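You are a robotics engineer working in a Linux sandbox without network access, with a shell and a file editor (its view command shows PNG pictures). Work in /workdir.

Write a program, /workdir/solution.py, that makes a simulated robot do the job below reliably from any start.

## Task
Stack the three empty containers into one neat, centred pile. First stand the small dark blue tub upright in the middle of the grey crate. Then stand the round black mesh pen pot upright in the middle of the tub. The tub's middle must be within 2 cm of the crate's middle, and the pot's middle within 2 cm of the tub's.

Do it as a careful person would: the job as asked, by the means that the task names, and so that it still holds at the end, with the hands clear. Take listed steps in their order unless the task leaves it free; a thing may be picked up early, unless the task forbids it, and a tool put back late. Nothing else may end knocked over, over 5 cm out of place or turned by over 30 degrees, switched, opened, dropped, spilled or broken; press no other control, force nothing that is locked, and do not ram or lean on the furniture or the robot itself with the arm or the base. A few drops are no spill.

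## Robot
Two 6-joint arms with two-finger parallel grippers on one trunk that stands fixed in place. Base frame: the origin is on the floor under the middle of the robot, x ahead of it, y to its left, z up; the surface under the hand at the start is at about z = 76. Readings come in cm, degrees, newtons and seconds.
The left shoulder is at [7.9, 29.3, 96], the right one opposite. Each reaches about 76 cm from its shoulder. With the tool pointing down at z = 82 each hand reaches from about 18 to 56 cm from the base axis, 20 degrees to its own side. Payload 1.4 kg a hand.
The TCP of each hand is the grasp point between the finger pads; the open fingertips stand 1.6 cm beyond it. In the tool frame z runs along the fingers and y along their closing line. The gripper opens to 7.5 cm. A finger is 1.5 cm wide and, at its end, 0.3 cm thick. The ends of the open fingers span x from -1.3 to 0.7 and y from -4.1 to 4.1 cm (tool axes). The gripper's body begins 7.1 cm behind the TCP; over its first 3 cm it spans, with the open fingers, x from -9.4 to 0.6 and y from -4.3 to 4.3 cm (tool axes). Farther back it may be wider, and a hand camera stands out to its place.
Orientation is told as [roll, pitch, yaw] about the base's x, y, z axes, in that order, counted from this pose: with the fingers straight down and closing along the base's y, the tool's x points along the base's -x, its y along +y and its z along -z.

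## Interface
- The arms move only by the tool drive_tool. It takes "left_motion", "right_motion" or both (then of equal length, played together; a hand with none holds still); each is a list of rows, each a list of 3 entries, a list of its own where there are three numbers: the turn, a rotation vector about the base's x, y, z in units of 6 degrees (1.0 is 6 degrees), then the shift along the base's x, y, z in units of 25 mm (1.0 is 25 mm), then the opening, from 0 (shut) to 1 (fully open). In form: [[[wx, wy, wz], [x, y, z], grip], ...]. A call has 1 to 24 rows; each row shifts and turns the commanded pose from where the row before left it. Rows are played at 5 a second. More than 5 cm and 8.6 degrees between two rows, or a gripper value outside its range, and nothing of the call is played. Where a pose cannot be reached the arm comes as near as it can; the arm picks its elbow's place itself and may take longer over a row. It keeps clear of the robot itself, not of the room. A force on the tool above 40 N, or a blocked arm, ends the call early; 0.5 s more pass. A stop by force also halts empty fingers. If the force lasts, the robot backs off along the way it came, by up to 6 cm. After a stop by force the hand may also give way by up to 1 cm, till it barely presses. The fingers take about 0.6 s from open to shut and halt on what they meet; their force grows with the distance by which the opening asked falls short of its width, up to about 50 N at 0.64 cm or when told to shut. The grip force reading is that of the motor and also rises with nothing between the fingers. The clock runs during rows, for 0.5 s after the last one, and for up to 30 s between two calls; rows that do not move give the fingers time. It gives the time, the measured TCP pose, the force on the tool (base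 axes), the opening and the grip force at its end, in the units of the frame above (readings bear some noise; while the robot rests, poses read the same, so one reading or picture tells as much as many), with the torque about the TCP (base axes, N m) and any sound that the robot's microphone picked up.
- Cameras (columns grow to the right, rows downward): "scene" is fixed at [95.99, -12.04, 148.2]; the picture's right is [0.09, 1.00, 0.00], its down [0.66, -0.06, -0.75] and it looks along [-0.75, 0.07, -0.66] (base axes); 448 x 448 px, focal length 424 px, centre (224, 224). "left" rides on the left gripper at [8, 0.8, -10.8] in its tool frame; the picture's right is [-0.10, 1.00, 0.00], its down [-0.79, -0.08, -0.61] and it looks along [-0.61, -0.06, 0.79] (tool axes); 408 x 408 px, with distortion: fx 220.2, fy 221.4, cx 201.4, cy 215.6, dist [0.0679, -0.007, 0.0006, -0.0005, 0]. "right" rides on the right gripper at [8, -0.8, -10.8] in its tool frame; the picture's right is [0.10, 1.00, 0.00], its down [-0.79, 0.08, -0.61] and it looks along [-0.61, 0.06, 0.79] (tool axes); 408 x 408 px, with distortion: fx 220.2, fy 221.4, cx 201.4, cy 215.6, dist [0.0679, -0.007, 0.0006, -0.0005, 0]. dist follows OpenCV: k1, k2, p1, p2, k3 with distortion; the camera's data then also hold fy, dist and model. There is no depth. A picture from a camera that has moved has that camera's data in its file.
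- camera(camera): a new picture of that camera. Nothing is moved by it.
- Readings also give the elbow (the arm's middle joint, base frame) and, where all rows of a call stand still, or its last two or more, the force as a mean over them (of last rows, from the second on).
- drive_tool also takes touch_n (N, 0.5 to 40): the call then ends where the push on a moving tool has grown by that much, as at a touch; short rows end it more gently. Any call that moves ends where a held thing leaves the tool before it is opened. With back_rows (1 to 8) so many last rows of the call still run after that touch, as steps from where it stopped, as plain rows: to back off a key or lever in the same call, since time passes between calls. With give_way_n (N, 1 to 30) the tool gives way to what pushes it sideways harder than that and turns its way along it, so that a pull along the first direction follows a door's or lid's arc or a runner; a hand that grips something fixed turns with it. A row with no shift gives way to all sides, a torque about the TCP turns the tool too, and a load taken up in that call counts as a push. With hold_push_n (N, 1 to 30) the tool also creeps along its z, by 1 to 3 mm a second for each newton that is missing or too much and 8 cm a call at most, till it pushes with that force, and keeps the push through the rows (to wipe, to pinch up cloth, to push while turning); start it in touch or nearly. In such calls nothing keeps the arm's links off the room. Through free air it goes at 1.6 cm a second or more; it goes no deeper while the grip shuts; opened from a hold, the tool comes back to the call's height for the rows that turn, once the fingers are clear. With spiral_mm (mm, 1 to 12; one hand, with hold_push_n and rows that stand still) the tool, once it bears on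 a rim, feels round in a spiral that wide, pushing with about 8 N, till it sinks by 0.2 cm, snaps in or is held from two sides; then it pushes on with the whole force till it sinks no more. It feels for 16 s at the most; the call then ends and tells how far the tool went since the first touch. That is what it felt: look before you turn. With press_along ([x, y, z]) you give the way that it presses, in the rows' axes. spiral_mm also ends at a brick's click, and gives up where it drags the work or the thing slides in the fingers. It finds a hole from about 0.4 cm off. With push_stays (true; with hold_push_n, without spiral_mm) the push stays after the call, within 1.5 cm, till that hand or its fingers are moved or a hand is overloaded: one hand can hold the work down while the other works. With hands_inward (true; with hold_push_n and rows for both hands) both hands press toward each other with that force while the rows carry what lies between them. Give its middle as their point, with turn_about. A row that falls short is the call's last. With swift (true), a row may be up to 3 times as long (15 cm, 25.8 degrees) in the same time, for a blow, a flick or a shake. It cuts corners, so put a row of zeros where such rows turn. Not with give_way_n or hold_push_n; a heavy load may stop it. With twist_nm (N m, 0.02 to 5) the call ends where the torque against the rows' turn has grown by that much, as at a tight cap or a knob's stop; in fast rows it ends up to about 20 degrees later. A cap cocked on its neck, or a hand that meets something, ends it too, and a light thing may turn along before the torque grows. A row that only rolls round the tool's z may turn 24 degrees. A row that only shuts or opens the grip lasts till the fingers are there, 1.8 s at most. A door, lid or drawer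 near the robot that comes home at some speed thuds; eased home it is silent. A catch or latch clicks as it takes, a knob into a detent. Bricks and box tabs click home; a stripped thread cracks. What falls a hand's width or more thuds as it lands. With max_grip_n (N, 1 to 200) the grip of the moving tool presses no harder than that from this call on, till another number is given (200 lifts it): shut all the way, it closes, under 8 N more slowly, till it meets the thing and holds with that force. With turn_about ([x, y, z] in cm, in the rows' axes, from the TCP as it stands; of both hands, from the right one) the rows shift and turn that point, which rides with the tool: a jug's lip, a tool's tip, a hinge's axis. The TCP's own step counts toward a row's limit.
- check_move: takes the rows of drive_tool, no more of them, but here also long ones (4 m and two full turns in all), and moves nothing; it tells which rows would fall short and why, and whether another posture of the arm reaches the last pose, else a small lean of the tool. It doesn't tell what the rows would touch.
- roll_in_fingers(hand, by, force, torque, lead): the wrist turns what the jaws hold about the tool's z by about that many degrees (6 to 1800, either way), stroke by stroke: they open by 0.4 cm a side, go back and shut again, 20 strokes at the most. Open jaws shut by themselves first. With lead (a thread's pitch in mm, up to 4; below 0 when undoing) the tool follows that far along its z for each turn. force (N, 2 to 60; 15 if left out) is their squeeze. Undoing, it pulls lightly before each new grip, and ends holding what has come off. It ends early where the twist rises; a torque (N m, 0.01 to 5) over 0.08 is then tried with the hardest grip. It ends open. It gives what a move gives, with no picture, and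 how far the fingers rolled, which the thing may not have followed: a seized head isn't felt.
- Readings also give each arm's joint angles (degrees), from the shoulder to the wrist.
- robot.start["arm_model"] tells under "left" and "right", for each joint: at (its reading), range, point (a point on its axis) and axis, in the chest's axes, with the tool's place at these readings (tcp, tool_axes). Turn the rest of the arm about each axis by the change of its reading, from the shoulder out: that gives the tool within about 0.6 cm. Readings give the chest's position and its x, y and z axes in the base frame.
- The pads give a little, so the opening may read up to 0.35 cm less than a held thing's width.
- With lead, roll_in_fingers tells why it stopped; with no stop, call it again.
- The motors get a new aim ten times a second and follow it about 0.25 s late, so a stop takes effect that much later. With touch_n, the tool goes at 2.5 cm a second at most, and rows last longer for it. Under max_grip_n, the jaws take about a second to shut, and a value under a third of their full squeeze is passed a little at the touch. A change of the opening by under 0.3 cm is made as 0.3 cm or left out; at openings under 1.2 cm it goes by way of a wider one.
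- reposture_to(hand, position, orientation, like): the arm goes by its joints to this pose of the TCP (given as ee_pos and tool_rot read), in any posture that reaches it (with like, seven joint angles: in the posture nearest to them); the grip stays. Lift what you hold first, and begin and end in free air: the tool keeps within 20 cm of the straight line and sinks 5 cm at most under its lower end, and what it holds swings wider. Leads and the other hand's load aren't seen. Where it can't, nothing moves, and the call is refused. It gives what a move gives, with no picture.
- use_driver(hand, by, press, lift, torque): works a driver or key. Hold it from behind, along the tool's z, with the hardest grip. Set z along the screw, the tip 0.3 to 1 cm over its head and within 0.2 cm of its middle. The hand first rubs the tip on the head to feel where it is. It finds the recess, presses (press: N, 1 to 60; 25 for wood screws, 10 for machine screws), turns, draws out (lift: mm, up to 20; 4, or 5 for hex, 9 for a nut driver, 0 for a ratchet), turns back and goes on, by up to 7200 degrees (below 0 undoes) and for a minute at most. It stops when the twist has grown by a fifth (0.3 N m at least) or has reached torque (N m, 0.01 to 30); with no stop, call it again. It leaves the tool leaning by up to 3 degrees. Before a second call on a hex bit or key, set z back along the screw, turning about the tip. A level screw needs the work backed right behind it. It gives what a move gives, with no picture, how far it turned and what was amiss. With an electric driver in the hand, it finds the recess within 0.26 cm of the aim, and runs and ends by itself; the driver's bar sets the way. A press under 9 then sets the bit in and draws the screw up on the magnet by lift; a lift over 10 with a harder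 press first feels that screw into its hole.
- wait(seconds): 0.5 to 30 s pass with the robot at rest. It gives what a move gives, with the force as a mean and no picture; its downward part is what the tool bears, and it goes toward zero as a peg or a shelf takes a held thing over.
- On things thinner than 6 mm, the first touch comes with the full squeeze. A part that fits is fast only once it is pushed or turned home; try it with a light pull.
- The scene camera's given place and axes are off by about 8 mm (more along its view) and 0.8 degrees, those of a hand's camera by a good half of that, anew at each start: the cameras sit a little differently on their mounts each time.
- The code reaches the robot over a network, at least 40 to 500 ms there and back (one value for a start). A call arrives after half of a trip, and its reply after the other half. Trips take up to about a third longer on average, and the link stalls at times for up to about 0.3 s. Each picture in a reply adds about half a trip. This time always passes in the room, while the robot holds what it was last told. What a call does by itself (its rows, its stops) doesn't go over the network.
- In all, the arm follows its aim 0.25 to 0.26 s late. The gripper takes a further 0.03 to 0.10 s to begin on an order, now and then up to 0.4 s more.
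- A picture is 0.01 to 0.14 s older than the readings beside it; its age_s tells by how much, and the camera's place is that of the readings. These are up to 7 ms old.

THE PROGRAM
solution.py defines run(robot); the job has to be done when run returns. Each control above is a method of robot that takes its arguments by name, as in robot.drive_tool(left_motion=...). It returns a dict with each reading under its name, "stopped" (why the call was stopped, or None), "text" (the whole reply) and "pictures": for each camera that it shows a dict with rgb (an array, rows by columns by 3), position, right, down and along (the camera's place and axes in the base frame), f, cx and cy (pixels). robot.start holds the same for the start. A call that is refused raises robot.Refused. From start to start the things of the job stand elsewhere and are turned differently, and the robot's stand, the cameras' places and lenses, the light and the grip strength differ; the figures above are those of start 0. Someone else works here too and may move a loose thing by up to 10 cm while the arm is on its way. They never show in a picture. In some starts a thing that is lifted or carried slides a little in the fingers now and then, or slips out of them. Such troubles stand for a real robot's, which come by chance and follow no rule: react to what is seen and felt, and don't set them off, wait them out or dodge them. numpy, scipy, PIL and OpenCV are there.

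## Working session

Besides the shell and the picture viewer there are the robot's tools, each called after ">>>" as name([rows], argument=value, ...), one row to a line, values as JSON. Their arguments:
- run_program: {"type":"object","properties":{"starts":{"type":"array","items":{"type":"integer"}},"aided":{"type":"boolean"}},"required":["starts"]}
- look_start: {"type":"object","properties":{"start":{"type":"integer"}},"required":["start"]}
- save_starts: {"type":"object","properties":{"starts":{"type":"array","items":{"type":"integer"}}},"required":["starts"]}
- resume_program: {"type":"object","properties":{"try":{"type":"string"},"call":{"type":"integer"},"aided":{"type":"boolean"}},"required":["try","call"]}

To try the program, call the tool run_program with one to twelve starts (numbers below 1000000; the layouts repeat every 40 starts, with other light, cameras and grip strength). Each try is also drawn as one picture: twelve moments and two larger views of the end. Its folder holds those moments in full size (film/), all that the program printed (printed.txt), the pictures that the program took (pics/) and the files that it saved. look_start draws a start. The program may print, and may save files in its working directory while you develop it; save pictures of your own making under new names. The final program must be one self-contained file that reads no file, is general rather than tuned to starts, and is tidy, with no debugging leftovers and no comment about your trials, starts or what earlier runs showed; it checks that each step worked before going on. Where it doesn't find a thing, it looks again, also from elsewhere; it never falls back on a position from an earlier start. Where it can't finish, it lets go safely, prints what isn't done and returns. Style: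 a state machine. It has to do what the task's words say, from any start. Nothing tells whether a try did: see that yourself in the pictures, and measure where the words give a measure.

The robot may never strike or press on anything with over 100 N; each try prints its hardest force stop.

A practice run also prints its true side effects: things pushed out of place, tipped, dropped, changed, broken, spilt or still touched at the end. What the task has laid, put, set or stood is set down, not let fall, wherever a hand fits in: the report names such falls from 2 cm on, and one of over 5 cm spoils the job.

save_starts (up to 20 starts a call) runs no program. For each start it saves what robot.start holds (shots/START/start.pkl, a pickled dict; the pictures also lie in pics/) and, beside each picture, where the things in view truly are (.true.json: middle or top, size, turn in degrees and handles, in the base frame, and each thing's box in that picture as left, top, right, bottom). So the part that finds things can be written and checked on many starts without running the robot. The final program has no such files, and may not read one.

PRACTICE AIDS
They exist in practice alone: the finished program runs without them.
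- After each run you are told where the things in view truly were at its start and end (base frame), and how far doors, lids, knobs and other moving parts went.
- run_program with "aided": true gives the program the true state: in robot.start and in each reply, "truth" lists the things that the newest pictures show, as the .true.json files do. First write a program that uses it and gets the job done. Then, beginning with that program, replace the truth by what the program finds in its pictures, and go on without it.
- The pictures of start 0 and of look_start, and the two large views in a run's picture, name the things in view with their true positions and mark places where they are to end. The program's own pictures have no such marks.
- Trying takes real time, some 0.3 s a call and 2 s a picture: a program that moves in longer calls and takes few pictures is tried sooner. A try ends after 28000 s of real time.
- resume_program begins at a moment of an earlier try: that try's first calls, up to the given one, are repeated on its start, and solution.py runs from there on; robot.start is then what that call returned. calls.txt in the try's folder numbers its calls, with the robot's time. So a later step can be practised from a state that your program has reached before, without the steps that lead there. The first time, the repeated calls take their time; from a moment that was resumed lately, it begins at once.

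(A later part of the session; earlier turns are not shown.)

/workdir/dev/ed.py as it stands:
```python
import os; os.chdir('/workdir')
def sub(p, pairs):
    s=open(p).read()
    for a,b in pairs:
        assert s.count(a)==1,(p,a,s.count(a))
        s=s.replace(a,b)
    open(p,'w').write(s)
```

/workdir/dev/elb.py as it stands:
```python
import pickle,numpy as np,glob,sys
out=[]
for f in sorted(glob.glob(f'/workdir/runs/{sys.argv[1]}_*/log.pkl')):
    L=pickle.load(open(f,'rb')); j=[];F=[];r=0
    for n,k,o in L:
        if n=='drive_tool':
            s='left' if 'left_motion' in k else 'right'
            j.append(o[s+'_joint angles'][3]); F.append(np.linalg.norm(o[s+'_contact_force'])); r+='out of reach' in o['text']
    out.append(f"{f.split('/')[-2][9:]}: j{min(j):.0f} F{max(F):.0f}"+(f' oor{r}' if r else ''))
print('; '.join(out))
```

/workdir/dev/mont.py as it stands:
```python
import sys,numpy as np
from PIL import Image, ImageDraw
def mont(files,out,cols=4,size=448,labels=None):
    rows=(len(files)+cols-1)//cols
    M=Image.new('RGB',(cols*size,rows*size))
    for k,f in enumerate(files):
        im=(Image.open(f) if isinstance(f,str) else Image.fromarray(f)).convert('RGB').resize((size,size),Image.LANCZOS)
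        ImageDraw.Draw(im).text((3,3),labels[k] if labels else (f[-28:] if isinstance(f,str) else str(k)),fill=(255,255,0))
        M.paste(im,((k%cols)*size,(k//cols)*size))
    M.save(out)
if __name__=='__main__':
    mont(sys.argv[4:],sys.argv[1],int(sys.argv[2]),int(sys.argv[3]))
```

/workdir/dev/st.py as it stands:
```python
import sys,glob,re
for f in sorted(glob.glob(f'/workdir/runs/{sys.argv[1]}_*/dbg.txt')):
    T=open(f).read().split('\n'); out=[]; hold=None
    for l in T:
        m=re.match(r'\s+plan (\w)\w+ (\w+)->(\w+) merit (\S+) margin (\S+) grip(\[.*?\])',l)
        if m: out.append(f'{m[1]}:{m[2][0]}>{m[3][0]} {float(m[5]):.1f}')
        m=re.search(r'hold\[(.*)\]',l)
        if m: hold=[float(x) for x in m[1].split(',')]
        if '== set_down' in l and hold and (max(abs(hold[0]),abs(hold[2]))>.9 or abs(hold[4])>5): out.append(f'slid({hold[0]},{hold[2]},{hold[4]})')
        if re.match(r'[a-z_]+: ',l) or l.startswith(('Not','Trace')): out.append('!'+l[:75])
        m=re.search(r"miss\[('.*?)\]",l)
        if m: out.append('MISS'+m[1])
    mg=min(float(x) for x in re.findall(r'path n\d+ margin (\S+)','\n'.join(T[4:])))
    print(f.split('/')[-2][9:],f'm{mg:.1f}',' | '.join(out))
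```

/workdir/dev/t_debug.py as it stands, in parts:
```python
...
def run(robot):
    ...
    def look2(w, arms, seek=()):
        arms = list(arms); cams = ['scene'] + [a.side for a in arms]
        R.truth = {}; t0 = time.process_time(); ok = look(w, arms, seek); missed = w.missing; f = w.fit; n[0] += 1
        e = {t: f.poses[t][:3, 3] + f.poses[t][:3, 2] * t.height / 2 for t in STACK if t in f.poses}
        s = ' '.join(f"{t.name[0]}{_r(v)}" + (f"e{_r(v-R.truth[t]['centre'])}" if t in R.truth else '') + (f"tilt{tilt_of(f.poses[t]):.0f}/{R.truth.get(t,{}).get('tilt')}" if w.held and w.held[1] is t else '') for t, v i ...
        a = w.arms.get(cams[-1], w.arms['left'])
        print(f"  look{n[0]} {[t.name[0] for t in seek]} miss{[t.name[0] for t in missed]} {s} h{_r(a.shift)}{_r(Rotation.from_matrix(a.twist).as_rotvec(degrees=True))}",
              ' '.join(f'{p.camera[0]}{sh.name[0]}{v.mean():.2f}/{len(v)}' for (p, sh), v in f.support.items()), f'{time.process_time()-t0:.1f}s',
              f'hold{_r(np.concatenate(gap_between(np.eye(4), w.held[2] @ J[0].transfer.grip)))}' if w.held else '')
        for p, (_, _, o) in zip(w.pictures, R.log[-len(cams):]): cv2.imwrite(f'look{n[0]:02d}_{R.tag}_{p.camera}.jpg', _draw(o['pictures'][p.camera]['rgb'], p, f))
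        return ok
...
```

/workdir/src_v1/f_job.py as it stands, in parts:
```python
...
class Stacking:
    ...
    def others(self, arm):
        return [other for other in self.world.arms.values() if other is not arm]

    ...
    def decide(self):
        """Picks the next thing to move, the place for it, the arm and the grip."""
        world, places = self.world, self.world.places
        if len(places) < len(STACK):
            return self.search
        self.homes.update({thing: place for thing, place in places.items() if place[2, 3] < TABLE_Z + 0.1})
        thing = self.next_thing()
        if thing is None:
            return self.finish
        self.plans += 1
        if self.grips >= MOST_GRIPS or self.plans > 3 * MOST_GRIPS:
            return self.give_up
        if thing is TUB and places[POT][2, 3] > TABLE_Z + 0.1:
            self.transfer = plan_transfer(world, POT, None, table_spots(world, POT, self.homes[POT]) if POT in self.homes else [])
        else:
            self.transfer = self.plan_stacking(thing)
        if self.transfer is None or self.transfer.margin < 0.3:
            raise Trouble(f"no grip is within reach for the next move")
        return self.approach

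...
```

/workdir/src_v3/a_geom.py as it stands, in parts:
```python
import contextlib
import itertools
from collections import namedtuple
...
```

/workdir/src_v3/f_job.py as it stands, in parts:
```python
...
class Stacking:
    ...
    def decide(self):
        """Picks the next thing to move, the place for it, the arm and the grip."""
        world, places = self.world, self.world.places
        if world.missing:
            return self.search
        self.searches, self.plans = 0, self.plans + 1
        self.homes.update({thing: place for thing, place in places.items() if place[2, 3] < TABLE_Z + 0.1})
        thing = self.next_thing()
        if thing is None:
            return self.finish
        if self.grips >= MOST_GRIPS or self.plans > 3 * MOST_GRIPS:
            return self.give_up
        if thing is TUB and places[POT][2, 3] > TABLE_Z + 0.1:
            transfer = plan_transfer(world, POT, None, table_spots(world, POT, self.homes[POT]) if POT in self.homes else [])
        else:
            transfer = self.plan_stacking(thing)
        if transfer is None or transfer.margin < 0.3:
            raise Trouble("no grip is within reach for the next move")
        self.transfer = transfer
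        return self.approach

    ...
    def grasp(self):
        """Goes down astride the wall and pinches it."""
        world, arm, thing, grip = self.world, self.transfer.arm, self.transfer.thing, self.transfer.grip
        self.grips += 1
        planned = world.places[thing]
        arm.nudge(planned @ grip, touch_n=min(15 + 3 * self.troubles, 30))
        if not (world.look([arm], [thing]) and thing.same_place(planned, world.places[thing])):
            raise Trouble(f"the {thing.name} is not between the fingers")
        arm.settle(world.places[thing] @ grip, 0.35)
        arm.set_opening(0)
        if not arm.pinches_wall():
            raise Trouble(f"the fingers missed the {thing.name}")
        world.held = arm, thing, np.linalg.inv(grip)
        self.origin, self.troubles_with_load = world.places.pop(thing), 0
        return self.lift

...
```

>>> run_program(starts=[224,225,226,227,228,229,230,231,232,233,234,235], aided=true)

```text
start 224: the program crashed; ended at 1007 s after 416 calls; force stops 0; side effects: pens tipped; pens was dropped, not set down; picture: runs/019_start224/film.png
truly, at the start (base frame, cm): small plastic tub middle [54.0, 24.0, 80.5], turned 0.0 degrees; pen pot middle [48.0, -37.0, 80.9], turned -90.0 degrees; small plastic tub top [54.0, 24.0, 76.3], turned 0.0 degrees; wet wipe pack middle [43.4, 73.8, 78.5], turned -40.0 degrees; travel wipe sachet middle [45.3, 78.8, 81.5], turned -78.0 degrees; hand-out crate middle [57.0, -7.0, 84.5], turned -90.0 degrees; wet wipe pack middle [51.4, 80.9, 78.5], turned -37.0 degrees; wet wipe pack middle [60.2, 75.9, 83.6], turned -7.0 degrees
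truly, at the end (base frame, cm): small plastic tub middle [57.6, -7.7, 81.7], turned -90.0 degrees; pen pot middle [36.6, -42.5, 80.0], turned 95.0 degrees; small plastic tub top [57.6, -7.7, 77.5], turned -90.0 degrees
truly, parts that move: kitchen scale tare button slides from 0 (shut) to 2 (open) mm: -0 at the start, -0 to -0 on the way, -0 at the end
DROP pot [51.4, -37.8, 102.1]
carry: the held thing left the tool (harness)
Traceback (most recent call last):
  File "solution.py", line 1278, in run
    try: _run(R)
         ~~~~^^^
  File "solution.py", line 1217, in run
    Stacking(robot).run()
    ~~~~~~~~~~~~~~~~~~~^^
  File "solution.py", line 927, in run
    state = state()
  File "solution.py", line 1272, in g
    J[0] = self; R.tag = name; print(f' == {name} t{R.t} cpu{time.process_time()-T0:.0f}'); nxt = fn(self)
                                                                                                  ~~^^^^^^
  File "solution.py", line 1209, in give_up
    self.world.look([], STACK)
    ~~~~~~~~~~~~~~~^^^^^^^^^^^
  File "solution.py", line 1257, in look2
    a = w.arms[cams[-1]]
        ~~~~~~^^^^^^^^^^
KeyError: 'scene'

Traceback (most recent call last):
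  File "solution.py", line 1313, in run
    try: _run2(robot)
         ~~~~~^^^^^^^
  File "solution.py", line 1278, in run
    try: _run(R)
         ~~~~^^^
  File "solution.py", line 1217, in run
    Stacking(robot).run()
    ~~~~~~~~~~~~~~~~~~~^^
  File "solution.py", line 927, in run
    state = state()
  File "solution.py", line 1272, in g
    J[0] = self; R.tag = name; print(f' == {name} t{R.t} cpu{time.process_time()-T0:.0f}'); nxt = fn(self)
                                                                                                  ~~^^^^^^
  File "solution.py", line 1209, in give_up
    self.world.look([], STACK)
    ~~~~~~~~~~~~~~~^^^^^^^^^^^
  File "solution.py", line 1257, in look2
    a = w.arms[cams[-1]]
        ~~~~~~^^^^^^^^^^
KeyError: 'scene'

start 225: the program ran to its end; ended at 265 s after 138 calls; force stops 0; side effects: tub was dropped, not set down; small plastic tub was let fall 16 cm into its place; picture: runs/019_start225/film.png
truly, at the start (base frame, cm): small plastic tub middle [44.0, 24.0, 80.5], turned 0.0 degrees; crate top [47.0, -7.0, 77.2], turned -90.0 degrees; pen pot middle [38.0, -37.0, 80.9], turned -90.0 degrees; small plastic tub top [44.0, 24.0, 76.3], turned 0.0 degrees; hand-out crate middle [47.0, -7.0, 84.5], turned -90.0 degrees; wet wipe pack middle [33.4, 73.8, 78.5], turned -40.0 degrees; travel wipe sachet middle [35.3, 78.8, 81.5], turned -78.0 degrees; packing card middle [50.0, -46.0, 76.0], turned -86.0 degrees; wet wipe pack middle [50.2, 75.9, 83.6], turned -7.0 degrees; wet wipe pack middle [41.4, 80.9, 78.5], turned -37.0 degrees
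truly, at the end (base frame, cm): small plastic tub middle [47.0, -7.2, 81.7], turned -90.0 degrees; pen pot middle [47.7, -6.9, 82.4], turned -94.0 degrees; packing card middle [50.0, -46.0, 76.0], turned -86.0 degrees; hand-out crate middle [47.0, -7.0, 84.5], turned -90.0 degrees
truly, parts that move: kitchen scale tare button slides from 0 (shut) to 2 (open) mm: -0 at the start, -0 to -0 on the way, -0 at the end
DROP tub [40.3, -3.6, 97.1]
carry: the held thing left the tool (harness)
Done: the tub is 0.2 cm off the crate's middle, the pot 0.5 cm off the tub's.

start 226: the program crashed; ended at 353 s after 175 calls; force stops 0; side effects: pens tipped; pens was dropped, not set down; pen pot was let fall 13 cm into its place; picture: runs/019_start226/film.png
truly, at the start (base frame, cm): small plastic tub middle [44.0, 34.0, 80.5], turned 0.0 degrees; crate top [47.0, 3.0, 77.2], turned -90.0 degrees; pen pot middle [38.0, -27.0, 80.9], turned -90.0 degrees; small plastic tub top [44.0, 34.0, 76.3], turned 0.0 degrees; hand-out crate middle [47.0, 3.0, 84.5], turned -90.0 degrees; packing card middle [50.0, -36.0, 76.0], turned -86.0 degrees
truly, at the end (base frame, cm): small plastic tub middle [46.8, 2.7, 81.7], turned -91.0 degrees; pen pot middle [23.8, -15.0, 80.0], turned -121.0 degrees; packing card middle [50.0, -36.0, 76.0], turned -86.0 degrees; rubber stamp middle [44.0, -55.0, 79.9], turned -80.0 degrees; hand-out crate middle [47.0, 3.0, 84.5], turned -90.0 degrees
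DROP pot [42.1, -27.9, 99.3]
carry: the held thing left the tool (harness)
approach: no clear way for the left arm
approach: no clear way for the left arm
approach: no clear way for the left arm
approach: no clear way for the left arm
approach: no clear way for the left arm
approach: no clear way for the left arm
approach: no clear way for the left arm
Traceback (most recent call last):
  File "solution.py", line 1278, in run
    try: _run(R)
         ~~~~^^^
  File "solution.py", line 1217, in run
    Stacking(robot).run()
    ~~~~~~~~~~~~~~~~~~~^^
  File "solution.py", line 927, in run
    state = state()
  File "solution.py", line 1272, in g
    J[0] = self; R.tag = name; print(f' == {name} t{R.t} cpu{time.process_time()-T0:.0f}'); nxt = fn(self)
                                                                                                  ~~^^^^^^
  File "solution.py", line 1209, in give_up
    self.world.look([], STACK)
    ~~~~~~~~~~~~~~~^^^^^^^^^^^
  File "solution.py", line 1257, in look2
    a = w.arms[cams[-1]]
        ~~~~~~^^^^^^^^^^
KeyError: 'scene'

Traceback (most recent call last):
  File "solution.py", line 1313, in run
    try: _run2(robot)
         ~~~~~^^^^^^^
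  File "solution.py", line 1278, in run
    try: _run(R)
         ~~~~^^^
  File "solution.py", line 1217, in run
    Stacking(robot).run()
    ~~~~~~~~~~~~~~~~~~~^^
  File "solution.py", line 927, in run
    state = state()
  File "solution.py", line 1272, in g
    J[0] = self; R.tag = name; print(f' == {name} t{R.t} cpu{time.process_time()-T0:.0f}'); nxt = fn(self)
                                                                                                  ~~^^^^^^
  File "solution.py", line 1209, in give_up
    self.world.look([], STACK)
    ~~~~~~~~~~~~~~~^^^^^^^^^^^
  File "solution.py", line 1257, in look2
    a = w.arms[cams[-1]]
        ~~~~~~^^^^^^^^^^
KeyError: 'scene'

start 227: the program ran to its end; ended at 207 s after 84 calls; force stops 0; side effects: pens was dropped, not set down; pen pot was let fall 5 cm into its place; picture: runs/019_start227/film.png
truly, at the start (base frame, cm): small plastic tub middle [44.0, 34.0, 80.5], turned 0.0 degrees; crate top [47.0, 3.0, 77.2], turned -90.0 degrees; pen pot middle [38.0, -27.0, 80.9], turned -90.0 degrees; small plastic tub top [44.0, 34.0, 76.3], turned 0.0 degrees; hand-out crate middle [47.0, 3.0, 84.5], turned -90.0 degrees
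truly, at the end (base frame, cm): small plastic tub middle [46.5, 2.9, 81.7], turned -90.0 degrees; pen pot middle [46.2, 2.7, 82.4], turned -91.0 degrees; packing card middle [50.0, -36.0, 76.0], turned -86.0 degrees; rubber stamp middle [44.0, -55.0, 79.9], turned -80.0 degrees; hand-out crate middle [47.0, 3.0, 84.5], turned -90.0 degrees
DROP pot [48.9, -0.8, 88.0]
carry: the held thing left the tool (harness)
Done: the tub is 0.5 cm off the crate's middle, the pot 0.6 cm off the tub's.

start 228: the program ran to its end; ended at 219 s after 104 calls; force stops 0; side effects: tub was dropped, not set down; small plastic tub was let fall 5 cm into its place; picture: runs/019_start228/film.png
truly, at the start (base frame, cm): small plastic tub middle [39.0, 34.0, 80.5], turned 0.0 degrees; crate top [42.0, 3.0, 77.2], turned -90.0 degrees; pen pot middle [33.0, -27.0, 80.9], turned -90.0 degrees; small plastic tub top [39.0, 34.0, 76.3], turned 0.0 degrees; hand-out crate middle [42.0, 3.0, 84.5], turned -90.0 degrees; packing card middle [45.0, -36.0, 76.0], turned -86.0 degrees
truly, at the end (base frame, cm): small plastic tub middle [41.8, 3.1, 81.7], turned -91.0 degrees; crate top [42.0, 3.0, 77.2], turned -90.0 degrees; pen pot middle [42.7, 3.0, 82.4], turned -90.0 degrees; small plastic tub top [41.8, 3.1, 77.5], turned -91.0 degrees; packing card middle [45.0, -36.0, 76.0], turned -86.0 degrees; rubber stamp middle [39.0, -55.0, 79.9], turned -80.0 degrees; hand-out crate middle [42.0, 3.0, 84.5], turned -90.0 degrees
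truly, parts that move: kitchen scale tare button slides from 0 (shut) to 2 (open) mm: -0 at the start, -0 to -0 on the way, -0 at the end
DROP tub [48.0, 4.8, 90.0]
carry: the held thing left the tool (harness)
Done: the tub is 0.1 cm off the crate's middle, the pot 0.8 cm off the tub's.

start 229: the program ran to its end; ended at 262 s after 111 calls; force stops 0; side effects: small plastic tub was let fall 4 cm into its place; picture: runs/019_start229/film.png
truly, at the start (base frame, cm): small plastic tub middle [49.0, 24.0, 80.5], turned 0.0 degrees; pen pot middle [43.0, -37.0, 80.9], turned -90.0 degrees; small plastic tub top [49.0, 24.0, 76.3], turned 0.0 degrees; hand-out crate middle [52.0, -7.0, 84.5], turned -90.0 degrees; wet wipe pack middle [38.4, 73.8, 78.5], turned -40.0 degrees; travel wipe sachet middle [40.3, 78.8, 81.5], turned -78.0 degrees; wet wipe pack middle [55.2, 75.9, 83.6], turned -7.0 degrees; wet wipe pack middle [46.4, 80.9, 78.5], turned -37.0 degrees
truly, at the end (base frame, cm): small plastic tub middle [51.9, -7.1, 81.7], turned -91.0 degrees; pen pot middle [52.1, -7.0, 82.4], turned -77.0 degrees; packing card middle [55.0, -46.0, 76.0], turned -86.0 degrees; hand-out crate middle [52.0, -7.0, 84.5], turned -90.0 degrees
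truly, parts that move: kitchen scale tare button slides from 0 (shut) to 2 (open) mm: -0 at the start, -0 to -0 on the way, -0 at the end
DROP tub [46.5, -6.1, 87.1]
carry: the held thing left the tool (harness)
Done: the tub is 0.1 cm off the crate's middle, the pot 0.4 cm off the tub's.

start 230: the program ran to its end; ended at 218 s after 103 calls; force stops 0; side effects: none; picture: runs/019_start230/film.png
truly, at the start (base frame, cm): small plastic tub middle [39.0, 24.0, 80.5], turned 0.0 degrees; crate top [42.0, -7.0, 77.2], turned -90.0 degrees; pen pot middle [33.0, -37.0, 80.9], turned -90.0 degrees; small plastic tub top [39.0, 24.0, 76.3], turned 0.0 degrees; hand-out crate middle [42.0, -7.0, 84.5], turned -90.0 degrees
truly, at the end (base frame, cm): small plastic tub middle [41.7, -7.1, 81.7], turned -1.0 degrees; pen pot middle [42.0, -6.9, 82.4], turned -94.0 degrees; small plastic tub top [41.7, -7.1, 77.5], turned -1.0 degrees; packing card middle [45.0, -46.0, 76.0], turned -86.0 degrees; hand-out crate middle [42.0, -7.0, 84.5], turned -90.0 degrees; rubber stamp middle [39.0, -65.0, 79.9], turned -80.0 degrees
DROP tub [40.6, 4.1, 93.6]
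carry: the held thing left the tool (harness)
Done: the tub is 0.2 cm off the crate's middle, the pot 0.2 cm off the tub's.

start 231: the program ran to its end; ended at 301 s after 174 calls; force stops 0; side effects: tub was dropped, not set down; small plastic tub was let fall 15 cm into its place; picture: runs/019_start231/film.png
truly, at the start (base frame, cm): small plastic tub middle [44.0, 24.0, 80.5], turned 0.0 degrees; crate top [47.0, -7.0, 77.2], turned -90.0 degrees; pen pot middle [38.0, -37.0, 80.9], turned -90.0 degrees; small plastic tub top [44.0, 24.0, 76.3], turned 0.0 degrees; hand-out crate middle [47.0, -7.0, 84.5], turned -90.0 degrees; wet wipe pack middle [33.4, 73.8, 78.5], turned -40.0 degrees; travel wipe sachet middle [35.3, 78.8, 81.5], turned -78.0 degrees; wet wipe pack middle [50.2, 75.9, 83.6], turned -7.0 degrees; wet wipe pack middle [41.4, 80.9, 78.5], turned -37.0 degrees; wet wipe pack middle [60.8, 71.2, 78.5], turned -4.0 degrees; wet wipe pack middle [59.2, 81.5, 87.6], turned -88.0 degrees; packing card middle [50.0, -46.0, 76.0], turned -86.0 degrees
truly, at the end (base frame, cm): small plastic tub middle [47.2, -6.9, 81.7], turned -90.0 degrees; pen pot middle [47.4, -6.6, 82.4], turned -80.0 degrees; hand-out crate middle [47.0, -7.0, 84.5], turned -90.0 degrees; packing card middle [50.0, -46.0, 76.0], turned -86.0 degrees
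truly, parts that move: kitchen scale tare button slides from 0 (shut) to 2 (open) mm: -0 at the start, -0 to -0 on the way, -0 at the end
DROP tub [40.5, -4.4, 97.7]
carry: the held thing left the tool (harness)
Done: the tub is 0.2 cm off the crate's middle, the pot 0.9 cm off the tub's.

start 232: the program ran to its end; ended at 303 s after 130 calls; force stops 0; side effects: none; picture: runs/019_start232/film.png
truly, at the start (base frame, cm): small plastic tub middle [44.0, 24.0, 80.5], turned 0.0 degrees; crate top [47.0, -7.0, 77.2], turned -90.0 degrees; pen pot middle [38.0, -37.0, 80.9], turned -90.0 degrees; small plastic tub top [44.0, 24.0, 76.3], turned 0.0 degrees; wet wipe pack middle [33.4, 73.8, 78.5], turned -40.0 degrees; hand-out crate middle [47.0, -7.0, 84.5], turned -90.0 degrees; travel wipe sachet middle [35.3, 78.8, 81.5], turned -78.0 degrees; wet wipe pack middle [50.2, 75.9, 83.6], turned -7.0 degrees; wet wipe pack middle [41.4, 80.9, 78.5], turned -37.0 degrees; wet wipe pack middle [60.8, 71.2, 78.5], turned -4.0 degrees; wet wipe pack middle [59.2, 81.5, 87.6], turned -88.0 degrees
truly, at the end (base frame, cm): small plastic tub middle [47.2, -7.1, 81.7], turned -90.0 degrees; pen pot middle [47.4, -6.9, 82.4], turned -102.0 degrees; hand-out crate middle [47.0, -7.0, 84.5], turned -90.0 degrees; packing card middle [50.0, -46.0, 76.0], turned -86.0 degrees
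truly, parts that move: kitchen scale tare button slides from 0 (shut) to 2 (open) mm: -0 at the start, -0 to -0 on the way, -0 at the end
DROP pot [40.7, -39.1, 98.5]
carry: the held thing left the tool (harness)
Done: the tub is 0.2 cm off the crate's middle, the pot 0.4 cm off the tub's.

start 233: the program ran to its end; ended at 206 s after 110 calls; force stops 0; side effects: pens was dropped, not set down; pen pot was let fall 11 cm into its place; picture: runs/019_start233/film.png
truly, at the start (base frame, cm): small plastic tub middle [49.0, 24.0, 80.5], turned 0.0 degrees; crate top [52.0, -7.0, 77.2], turned -90.0 degrees; pen pot middle [43.0, -37.0, 80.9], turned -90.0 degrees; small plastic tub top [49.0, 24.0, 76.3], turned 0.0 degrees; wet wipe pack middle [38.4, 73.8, 78.5], turned -40.0 degrees; travel wipe sachet middle [40.3, 78.8, 81.5], turned -78.0 degrees; hand-out crate middle [52.0, -7.0, 84.5], turned -90.0 degrees; wet wipe pack middle [55.2, 75.9, 83.6], turned -7.0 degrees; wet wipe pack middle [46.4, 80.9, 78.5], turned -37.0 degrees; wet wipe pack middle [65.8, 71.2, 78.5], turned -4.0 degrees; wet wipe pack middle [64.2, 81.5, 87.6], turned -88.0 degrees
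truly, at the end (base frame, cm): small plastic tub middle [52.5, -7.2, 81.7], turned -91.0 degrees; pen pot middle [52.6, -7.2, 82.4], turned -68.0 degrees; hand-out crate middle [52.0, -7.0, 84.5], turned -90.0 degrees; packing card middle [55.0, -46.0, 76.0], turned -86.0 degrees
truly, parts that move: kitchen scale tare button slides from 0 (shut) to 2 (open) mm: -0 at the start, -0 to -0 on the way, -0 at the end
DROP pot [53.1, -12.3, 97.8]
carry: the held thing left the tool (harness)
Done: the tub is 0.5 cm off the crate's middle, the pot 0.4 cm off the tub's.

start 234: the program ran to its end; ended at 208 s after 103 calls; force stops 0; side effects: none; picture: runs/019_start234/film.png
truly, at the start (base frame, cm): small plastic tub middle [44.0, 34.0, 80.5], turned 0.0 degrees; crate top [47.0, 3.0, 77.2], turned -90.0 degrees; pen pot middle [38.0, -27.0, 80.9], turned -90.0 degrees; small plastic tub top [44.0, 34.0, 76.3], turned 0.0 degrees; hand-out crate middle [47.0, 3.0, 84.5], turned -90.0 degrees; wet wipe pack middle [33.4, 83.8, 78.5], turned -40.0 degrees; packing card middle [50.0, -36.0, 76.0], turned -86.0 degrees
truly, at the end (base frame, cm): small plastic tub middle [47.1, 2.8, 81.7], turned -91.0 degrees; pen pot middle [47.8, 3.4, 82.4], turned -79.0 degrees; packing card middle [50.0, -36.0, 76.0], turned -86.0 degrees; rubber stamp middle [44.0, -55.0, 79.9], turned -80.0 degrees; hand-out crate middle [47.0, 3.0, 84.5], turned -90.0 degrees
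truly, parts that move: kitchen scale tare button slides from 0 (shut) to 2 (open) mm: -0 at the start, -0 to -0 on the way, -0 at the end
DROP tub [45.0, 16.2, 98.0]
carry: the held thing left the tool (harness)
Done: the tub is 0.3 cm off the crate's middle, the pot 0.5 cm off the tub's.

start 235: the program ran to its end; ended at 181 s after 69 calls; force stops 0; side effects: pens was dropped, not set down; pen pot was let fall 10 cm into its place; picture: runs/019_start235/film.png
truly, at the start (base frame, cm): small plastic tub middle [39.0, 24.0, 80.5], turned 0.0 degrees; crate top [42.0, -7.0, 77.2], turned -90.0 degrees; pen pot middle [33.0, -37.0, 80.9], turned -90.0 degrees; small plastic tub top [39.0, 24.0, 76.3], turned 0.0 degrees; hand-out crate middle [42.0, -7.0, 84.5], turned -90.0 degrees; wet wipe pack middle [28.4, 73.8, 78.5], turned -40.0 degrees; wet wipe pack middle [45.2, 75.9, 83.6], turned -7.0 degrees; travel wipe sachet middle [30.3, 78.8, 81.5], turned -78.0 degrees; wet wipe pack middle [36.4, 80.9, 78.5], turned -37.0 degrees; wet wipe pack middle [55.8, 71.2, 78.5], turned -4.0 degrees; packing card middle [45.0, -46.0, 76.0], turned -86.0 degrees; wet wipe pack middle [54.2, 81.5, 87.6], turned -88.0 degrees; filled-in packing slip middle [62.5, -47.0, 76.2], its own corners [[59.5, -40.3, 76.0], [57.9, -52.8, 76.0], [65.5, -53.8, 76.0], [67.0, -41.2, 76.0]], 100% lying open
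truly, at the end (base frame, cm): small plastic tub middle [41.8, -7.1, 81.7], turned 0.0 degrees; pen pot middle [41.9, -6.8, 82.4], turned -91.0 degrees; packing card middle [45.0, -46.0, 76.0], turned -86.0 degrees; hand-out crate middle [42.0, -7.0, 84.5], turned -90.0 degrees; rubber stamp middle [39.0, -65.0, 79.9], turned -80.0 degrees
DROP pot [37.7, -6.2, 93.2]
carry: the held thing left the tool (harness)
Done: the tub is 0.1 cm off the crate's middle, the pot 0.2 cm off the tub's.
```

```bash
cd /workdir && python3 dev/st.py 019; python3 dev/elb.py 019
```

```text
224 m1.3 l:t>N 3.0 | l:t>c 2.0 | r:p>t 2.4 | !carry: the held thing left the tool (harness) | MISS'p' | r:p>t 2.4 | MISS'p' | r:p>t 2.4 | MISS'p' | r:p>t 2.4 | MISS'p' | r:p>t 2.2 | MISS'p' | r:p>t 2.4 | MISS'p' | r:p>t 2.2 | MISS'p' | r:p>t 2.2 | MISS'p' | r:p>t 2.2 | MISS'p' | r:p>t 2.2 | MISS'p' | r:p>t 2.3 | MISS'p' | r:p>t 2.4 | MISS'p' | r:p>t 2.4 | MISS'p' | r:p>t 2.2 | MISS'p' | r:p>t 2.2 | MISS'p' | r:p>t 2.2 | MISS'p' | r:p>t 2.4 | MISS'p' | r:p>t 2.2 | MISS'p' | r:p>t 2.2 | MISS'p' | r:p>t 2.2 | MISS'p' | r:p>t 2.2 | MISS'p' | r:p>t 2.4 | MISS'p' | r:p>t 2.4 | MISS'p' | r:p>t 2.4 | MISS'p' | r:p>t 2.4 | MISS'p' | r:p>t 2.4 | MISS'p' | r:p>t 2.5 | MISS'p' | r:p>t 2.4 | MISS'p' | r:p>t 2.4 | MISS'p' | r:p>t 2.4 | MISS'p' | r:p>t 2.4 | MISS'p' | r:p>t 2.4 | MISS'p' | r:p>t 2.4 | MISS'p' | r:p>t 2.4 | MISS'p' | r:p>t 2.4 | MISS'p' | r:p>t 2.5 | MISS'p' | r:p>t 2.4 | MISS'p' | r:p>t 2.5 | MISS'p' | r:p>t 2.4 | MISS'p' | r:p>t 2.4 | MISS'p' | !Traceback (most recent call last):
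225 m1.4 l:t>N 3.0 | l:t>c 2.7 | !carry: the held thing left the tool (harness) | r:t>c 1.8 | r:p>t 3.0
226 m1.4 l:t>c 2.5 | r:p>t 2.5 | !carry: the held thing left the tool (harness) | MISS'p' | l:p>t 0.4 | !approach: no clear way for the left arm | l:p>t 0.3 | !approach: no clear way for the left arm | MISS'p' | MISS'p' | MISS'p' | MISS'p' | MISS'p' | l:p>t 0.5 | !approach: no clear way for the left arm | l:p>t 0.4 | !approach: no clear way for the left arm | MISS'p' | MISS'p' | MISS'p' | MISS'p' | MISS'p' | l:p>t 0.4 | !approach: no clear way for the left arm | l:p>t 0.5 | !approach: no clear way for the left arm | l:p>t 0.3 | !approach: no clear way for the left arm | MISS'p' | MISS'p' | MISS'p' | MISS'p' | MISS'p' | MISS'p' | MISS'p' | MISS'p' | MISS'p' | !Traceback (most recent call last):
227 m1.4 l:t>c 2.5 | l:t>c 2.6 | r:p>t 2.5 | !carry: the held thing left the tool (harness)
228 m1.4 l:t>c 2.7 | !carry: the held thing left the tool (harness) | r:t>c 2.3 | r:p>t 3.0
229 m1.3 l:t>N 3.0 | l:t>c 2.5 | !carry: the held thing left the tool (harness) | r:t>c 1.5 | r:p>t 2.8
230 m1.4 l:t>c 2.7 | !carry: the held thing left the tool (harness) | r:t>c 2.8 | r:p>t 3.0
231 m1.3 l:t>N 3.0 | l:t>c 2.6 | !carry: the held thing left the tool (harness) | r:t>c 2.8 | r:p>t 3.0 | r:p>t 3.0
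232 m1.4 l:t>N 3.0 | l:t>c 2.5 | r:p>t 3.0 | !carry: the held thing left the tool (harness) | r:p>t 3.0
233 m1.3 l:t>N 3.0 | l:t>c 2.7 | r:p>t 2.8 | !carry: the held thing left the tool (harness) | r:p>t 2.1 | slid(0.0,1.2,5.0)
234 m1.3 l:t>c 2.8 | !carry: the held thing left the tool (harness) | l:t>c 2.0 | r:p>t 2.8 | slid(0.0,0.4,-5.9)
235 m1.4 l:t>c 2.8 | r:p>t 3.0 | !carry: the held thing left the tool (harness)
224: j32 F17; 225: j35 F12; 226: j41 F15; 227: j43 F11; 228: j49 F9; 229: j50 F10; 230: j59 F12; 231: j49 F14; 232: j54 F12; 233: j38 F14; 234: j36 F15; 235: j42 F13
```

```bash
cd /workdir && diff -r src src_v3 && echo same && PYTHONPATH=dev python3 - <<'E'
from ed import sub
sub('dev/t_debug.py',[("a = w.arms[cams[-1]]","a = w.arms.get(cams[-1], w.arms['left'])")])
E
ls runs | tail -3; grep -n "recover\|search" runs/019_start224/dbg.txt | head -5; grep "look" runs/019_start224/dbg.txt | sed -n 20,25p | cut -c1-330; python3 dev/mont.py pics/m.png 4 400 $(ls runs/019_start224/look*recover* | head -2) $(ls runs/019_start226/look*recover* | head -2) $(ls runs/017_start203/look*recover*) $(ls runs/018_start219/look*recover*)
```

```text
same
019_start233
019_start234
019_start235
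107: == recover t166.5 cpu77
114: == search t172.2 cpu85
130: == search t198.3 cpu90
145: == search t220.1 cpu95
160: == search t242.8 cpu101
  look20 ['p'] miss[] c[57.3, -7.1, 84.5]e[0.3, -0.1, 0.0] t[58.3, -7.8, 81.8]e[0.7, -0.1, 0.0] p[48.4, -37.1, 80.9]e[0.4, -0.1, 0.0] h[0.2, -0.1, 0.2][2.7, 0.4, 1.5] sc0.72/322 st0.87/83 sp0.83/127 rc0.26/15 rp0.64/159 1.7s 
  look21 [] miss[] c[57.3, -7.1, 84.5]e[0.3, -0.1, 0.0] t[58.3, -7.7, 81.8]e[0.7, -0.0, 0.0] p[47.6, -36.9, 83.0]e[0.5, 0.1, 0.1]tilt4/3 h[0.2, -0.1, 0.2][2.6, 0.6, 1.5] sc0.72/322 st0.86/83 sp0.84/140 rc0.31/20 rp0.62/141 1.8s hold[0.1, -0.1, -0.1, -1.3, -0.2, 0.8]
  look22 ['c', 't', 'p'] miss['p'] c[57.4, -7.1, 84.5]e[0.4, -0.1, 0.0] t[57.9, -7.7, 81.8]e[0.3, -0.0, 0.0] h[-0.1, -0.3, 0.3][1.1, -1.7, 1.2] sc0.70/322 st0.74/85 rc0.73/166 rt0.81/118 8.3s 
  look23 ['p'] miss[] c[57.3, -7.1, 84.5]e[0.3, -0.1, 0.0] t[57.9, -7.8, 81.8]e[0.3, -0.1, 0.0] p[60.6, -46.1, 80.9]e[24.0, -3.6, 0.9] h[0.4, 0.2, 0.1][-2.4, 0.2, 1.1] sc0.72/320 st0.77/85 sp0.27/145 lc0.65/254 lt0.54/179 lp0.58/85 2.9s 
  look24 ['p'] miss['p'] c[57.2, -7.1, 84.5]e[0.2, -0.1, 0.0] t[58.1, -7.7, 81.8]e[0.5, -0.0, 0.0] h[-0.0, -0.1, 0.1][1.1, -1.7, 1.2] sc0.71/322 st0.87/83 1.1s 
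  look25 ['p'] miss[] c[57.3, -7.2, 84.5]e[0.3, -0.2, 0.0] t[57.8, -7.9, 81.8]e[0.2, -0.2, 0.0] p[60.8, -48.2, 80.9]e[24.2, -5.7, 0.9] h[0.5, 0.4, -0.1][-1.8, -0.3, 1.1] sc0.71/320 st0.69/85 sp0.26/106 lc0.61/254 lt0.52/179 lp0.49/108 3.7s 
```

View /workdir/pics/m.png

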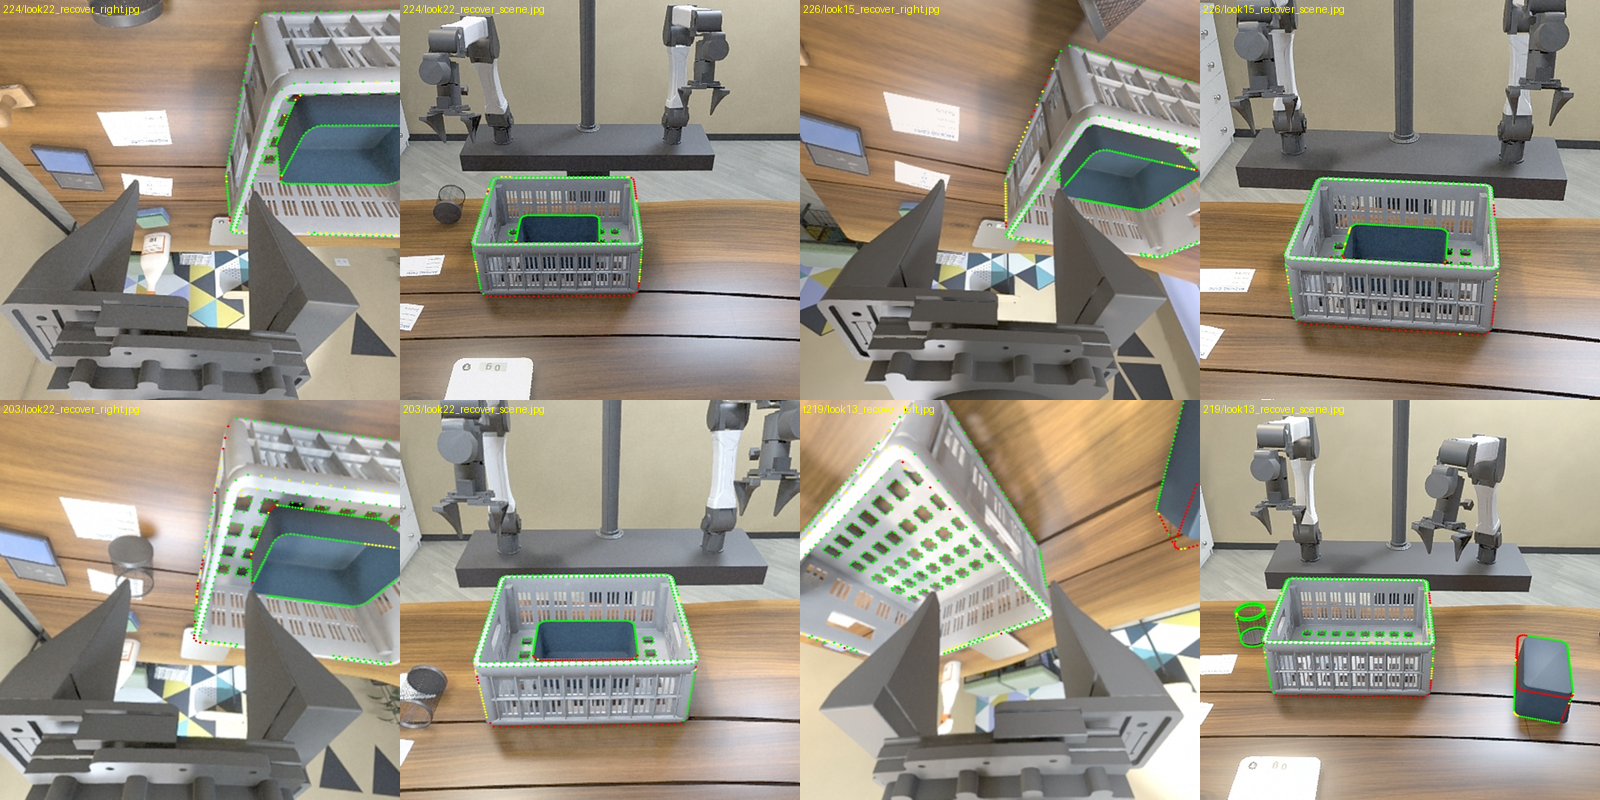

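```bash
cd /workdir && PYTHONPATH=dev python3 - <<'E'
from ed import sub
sub('src/a_geom.py',[('''import contextlib
''','''"""Stands the tub in the middle of the crate, then the pen pot in the middle of the tub.

Models of the containers are fitted to the edges in the pictures of the scene and hand cameras; the same fit
tells where a hand truly is and how a held thing sits in it. A container is carried by a pinch on its wall,
along a path planned round the others. The state machine at the end looks after each step whether it worked.
"""

import contextlib
''')])
sub('src/f_job.py',[
('''        self.searches, self.plans = 0, self.plans + 1
''','''        self.plans += 1
'''),
('''        self.origin, self.troubles_with_load = world.places.pop(thing), 0
''','''        self.origin = world.places.pop(thing)
        self.troubles_with_load = self.searches = 0
''')])
E
cat src/*.py > solution.py; python3 -c "import ast;ast.parse(open('/workdir/solution.py').read())"; awk 'length>130' solution.py | wc -l; wc -l solution.py
```

```text
5
1225 solution.py
```

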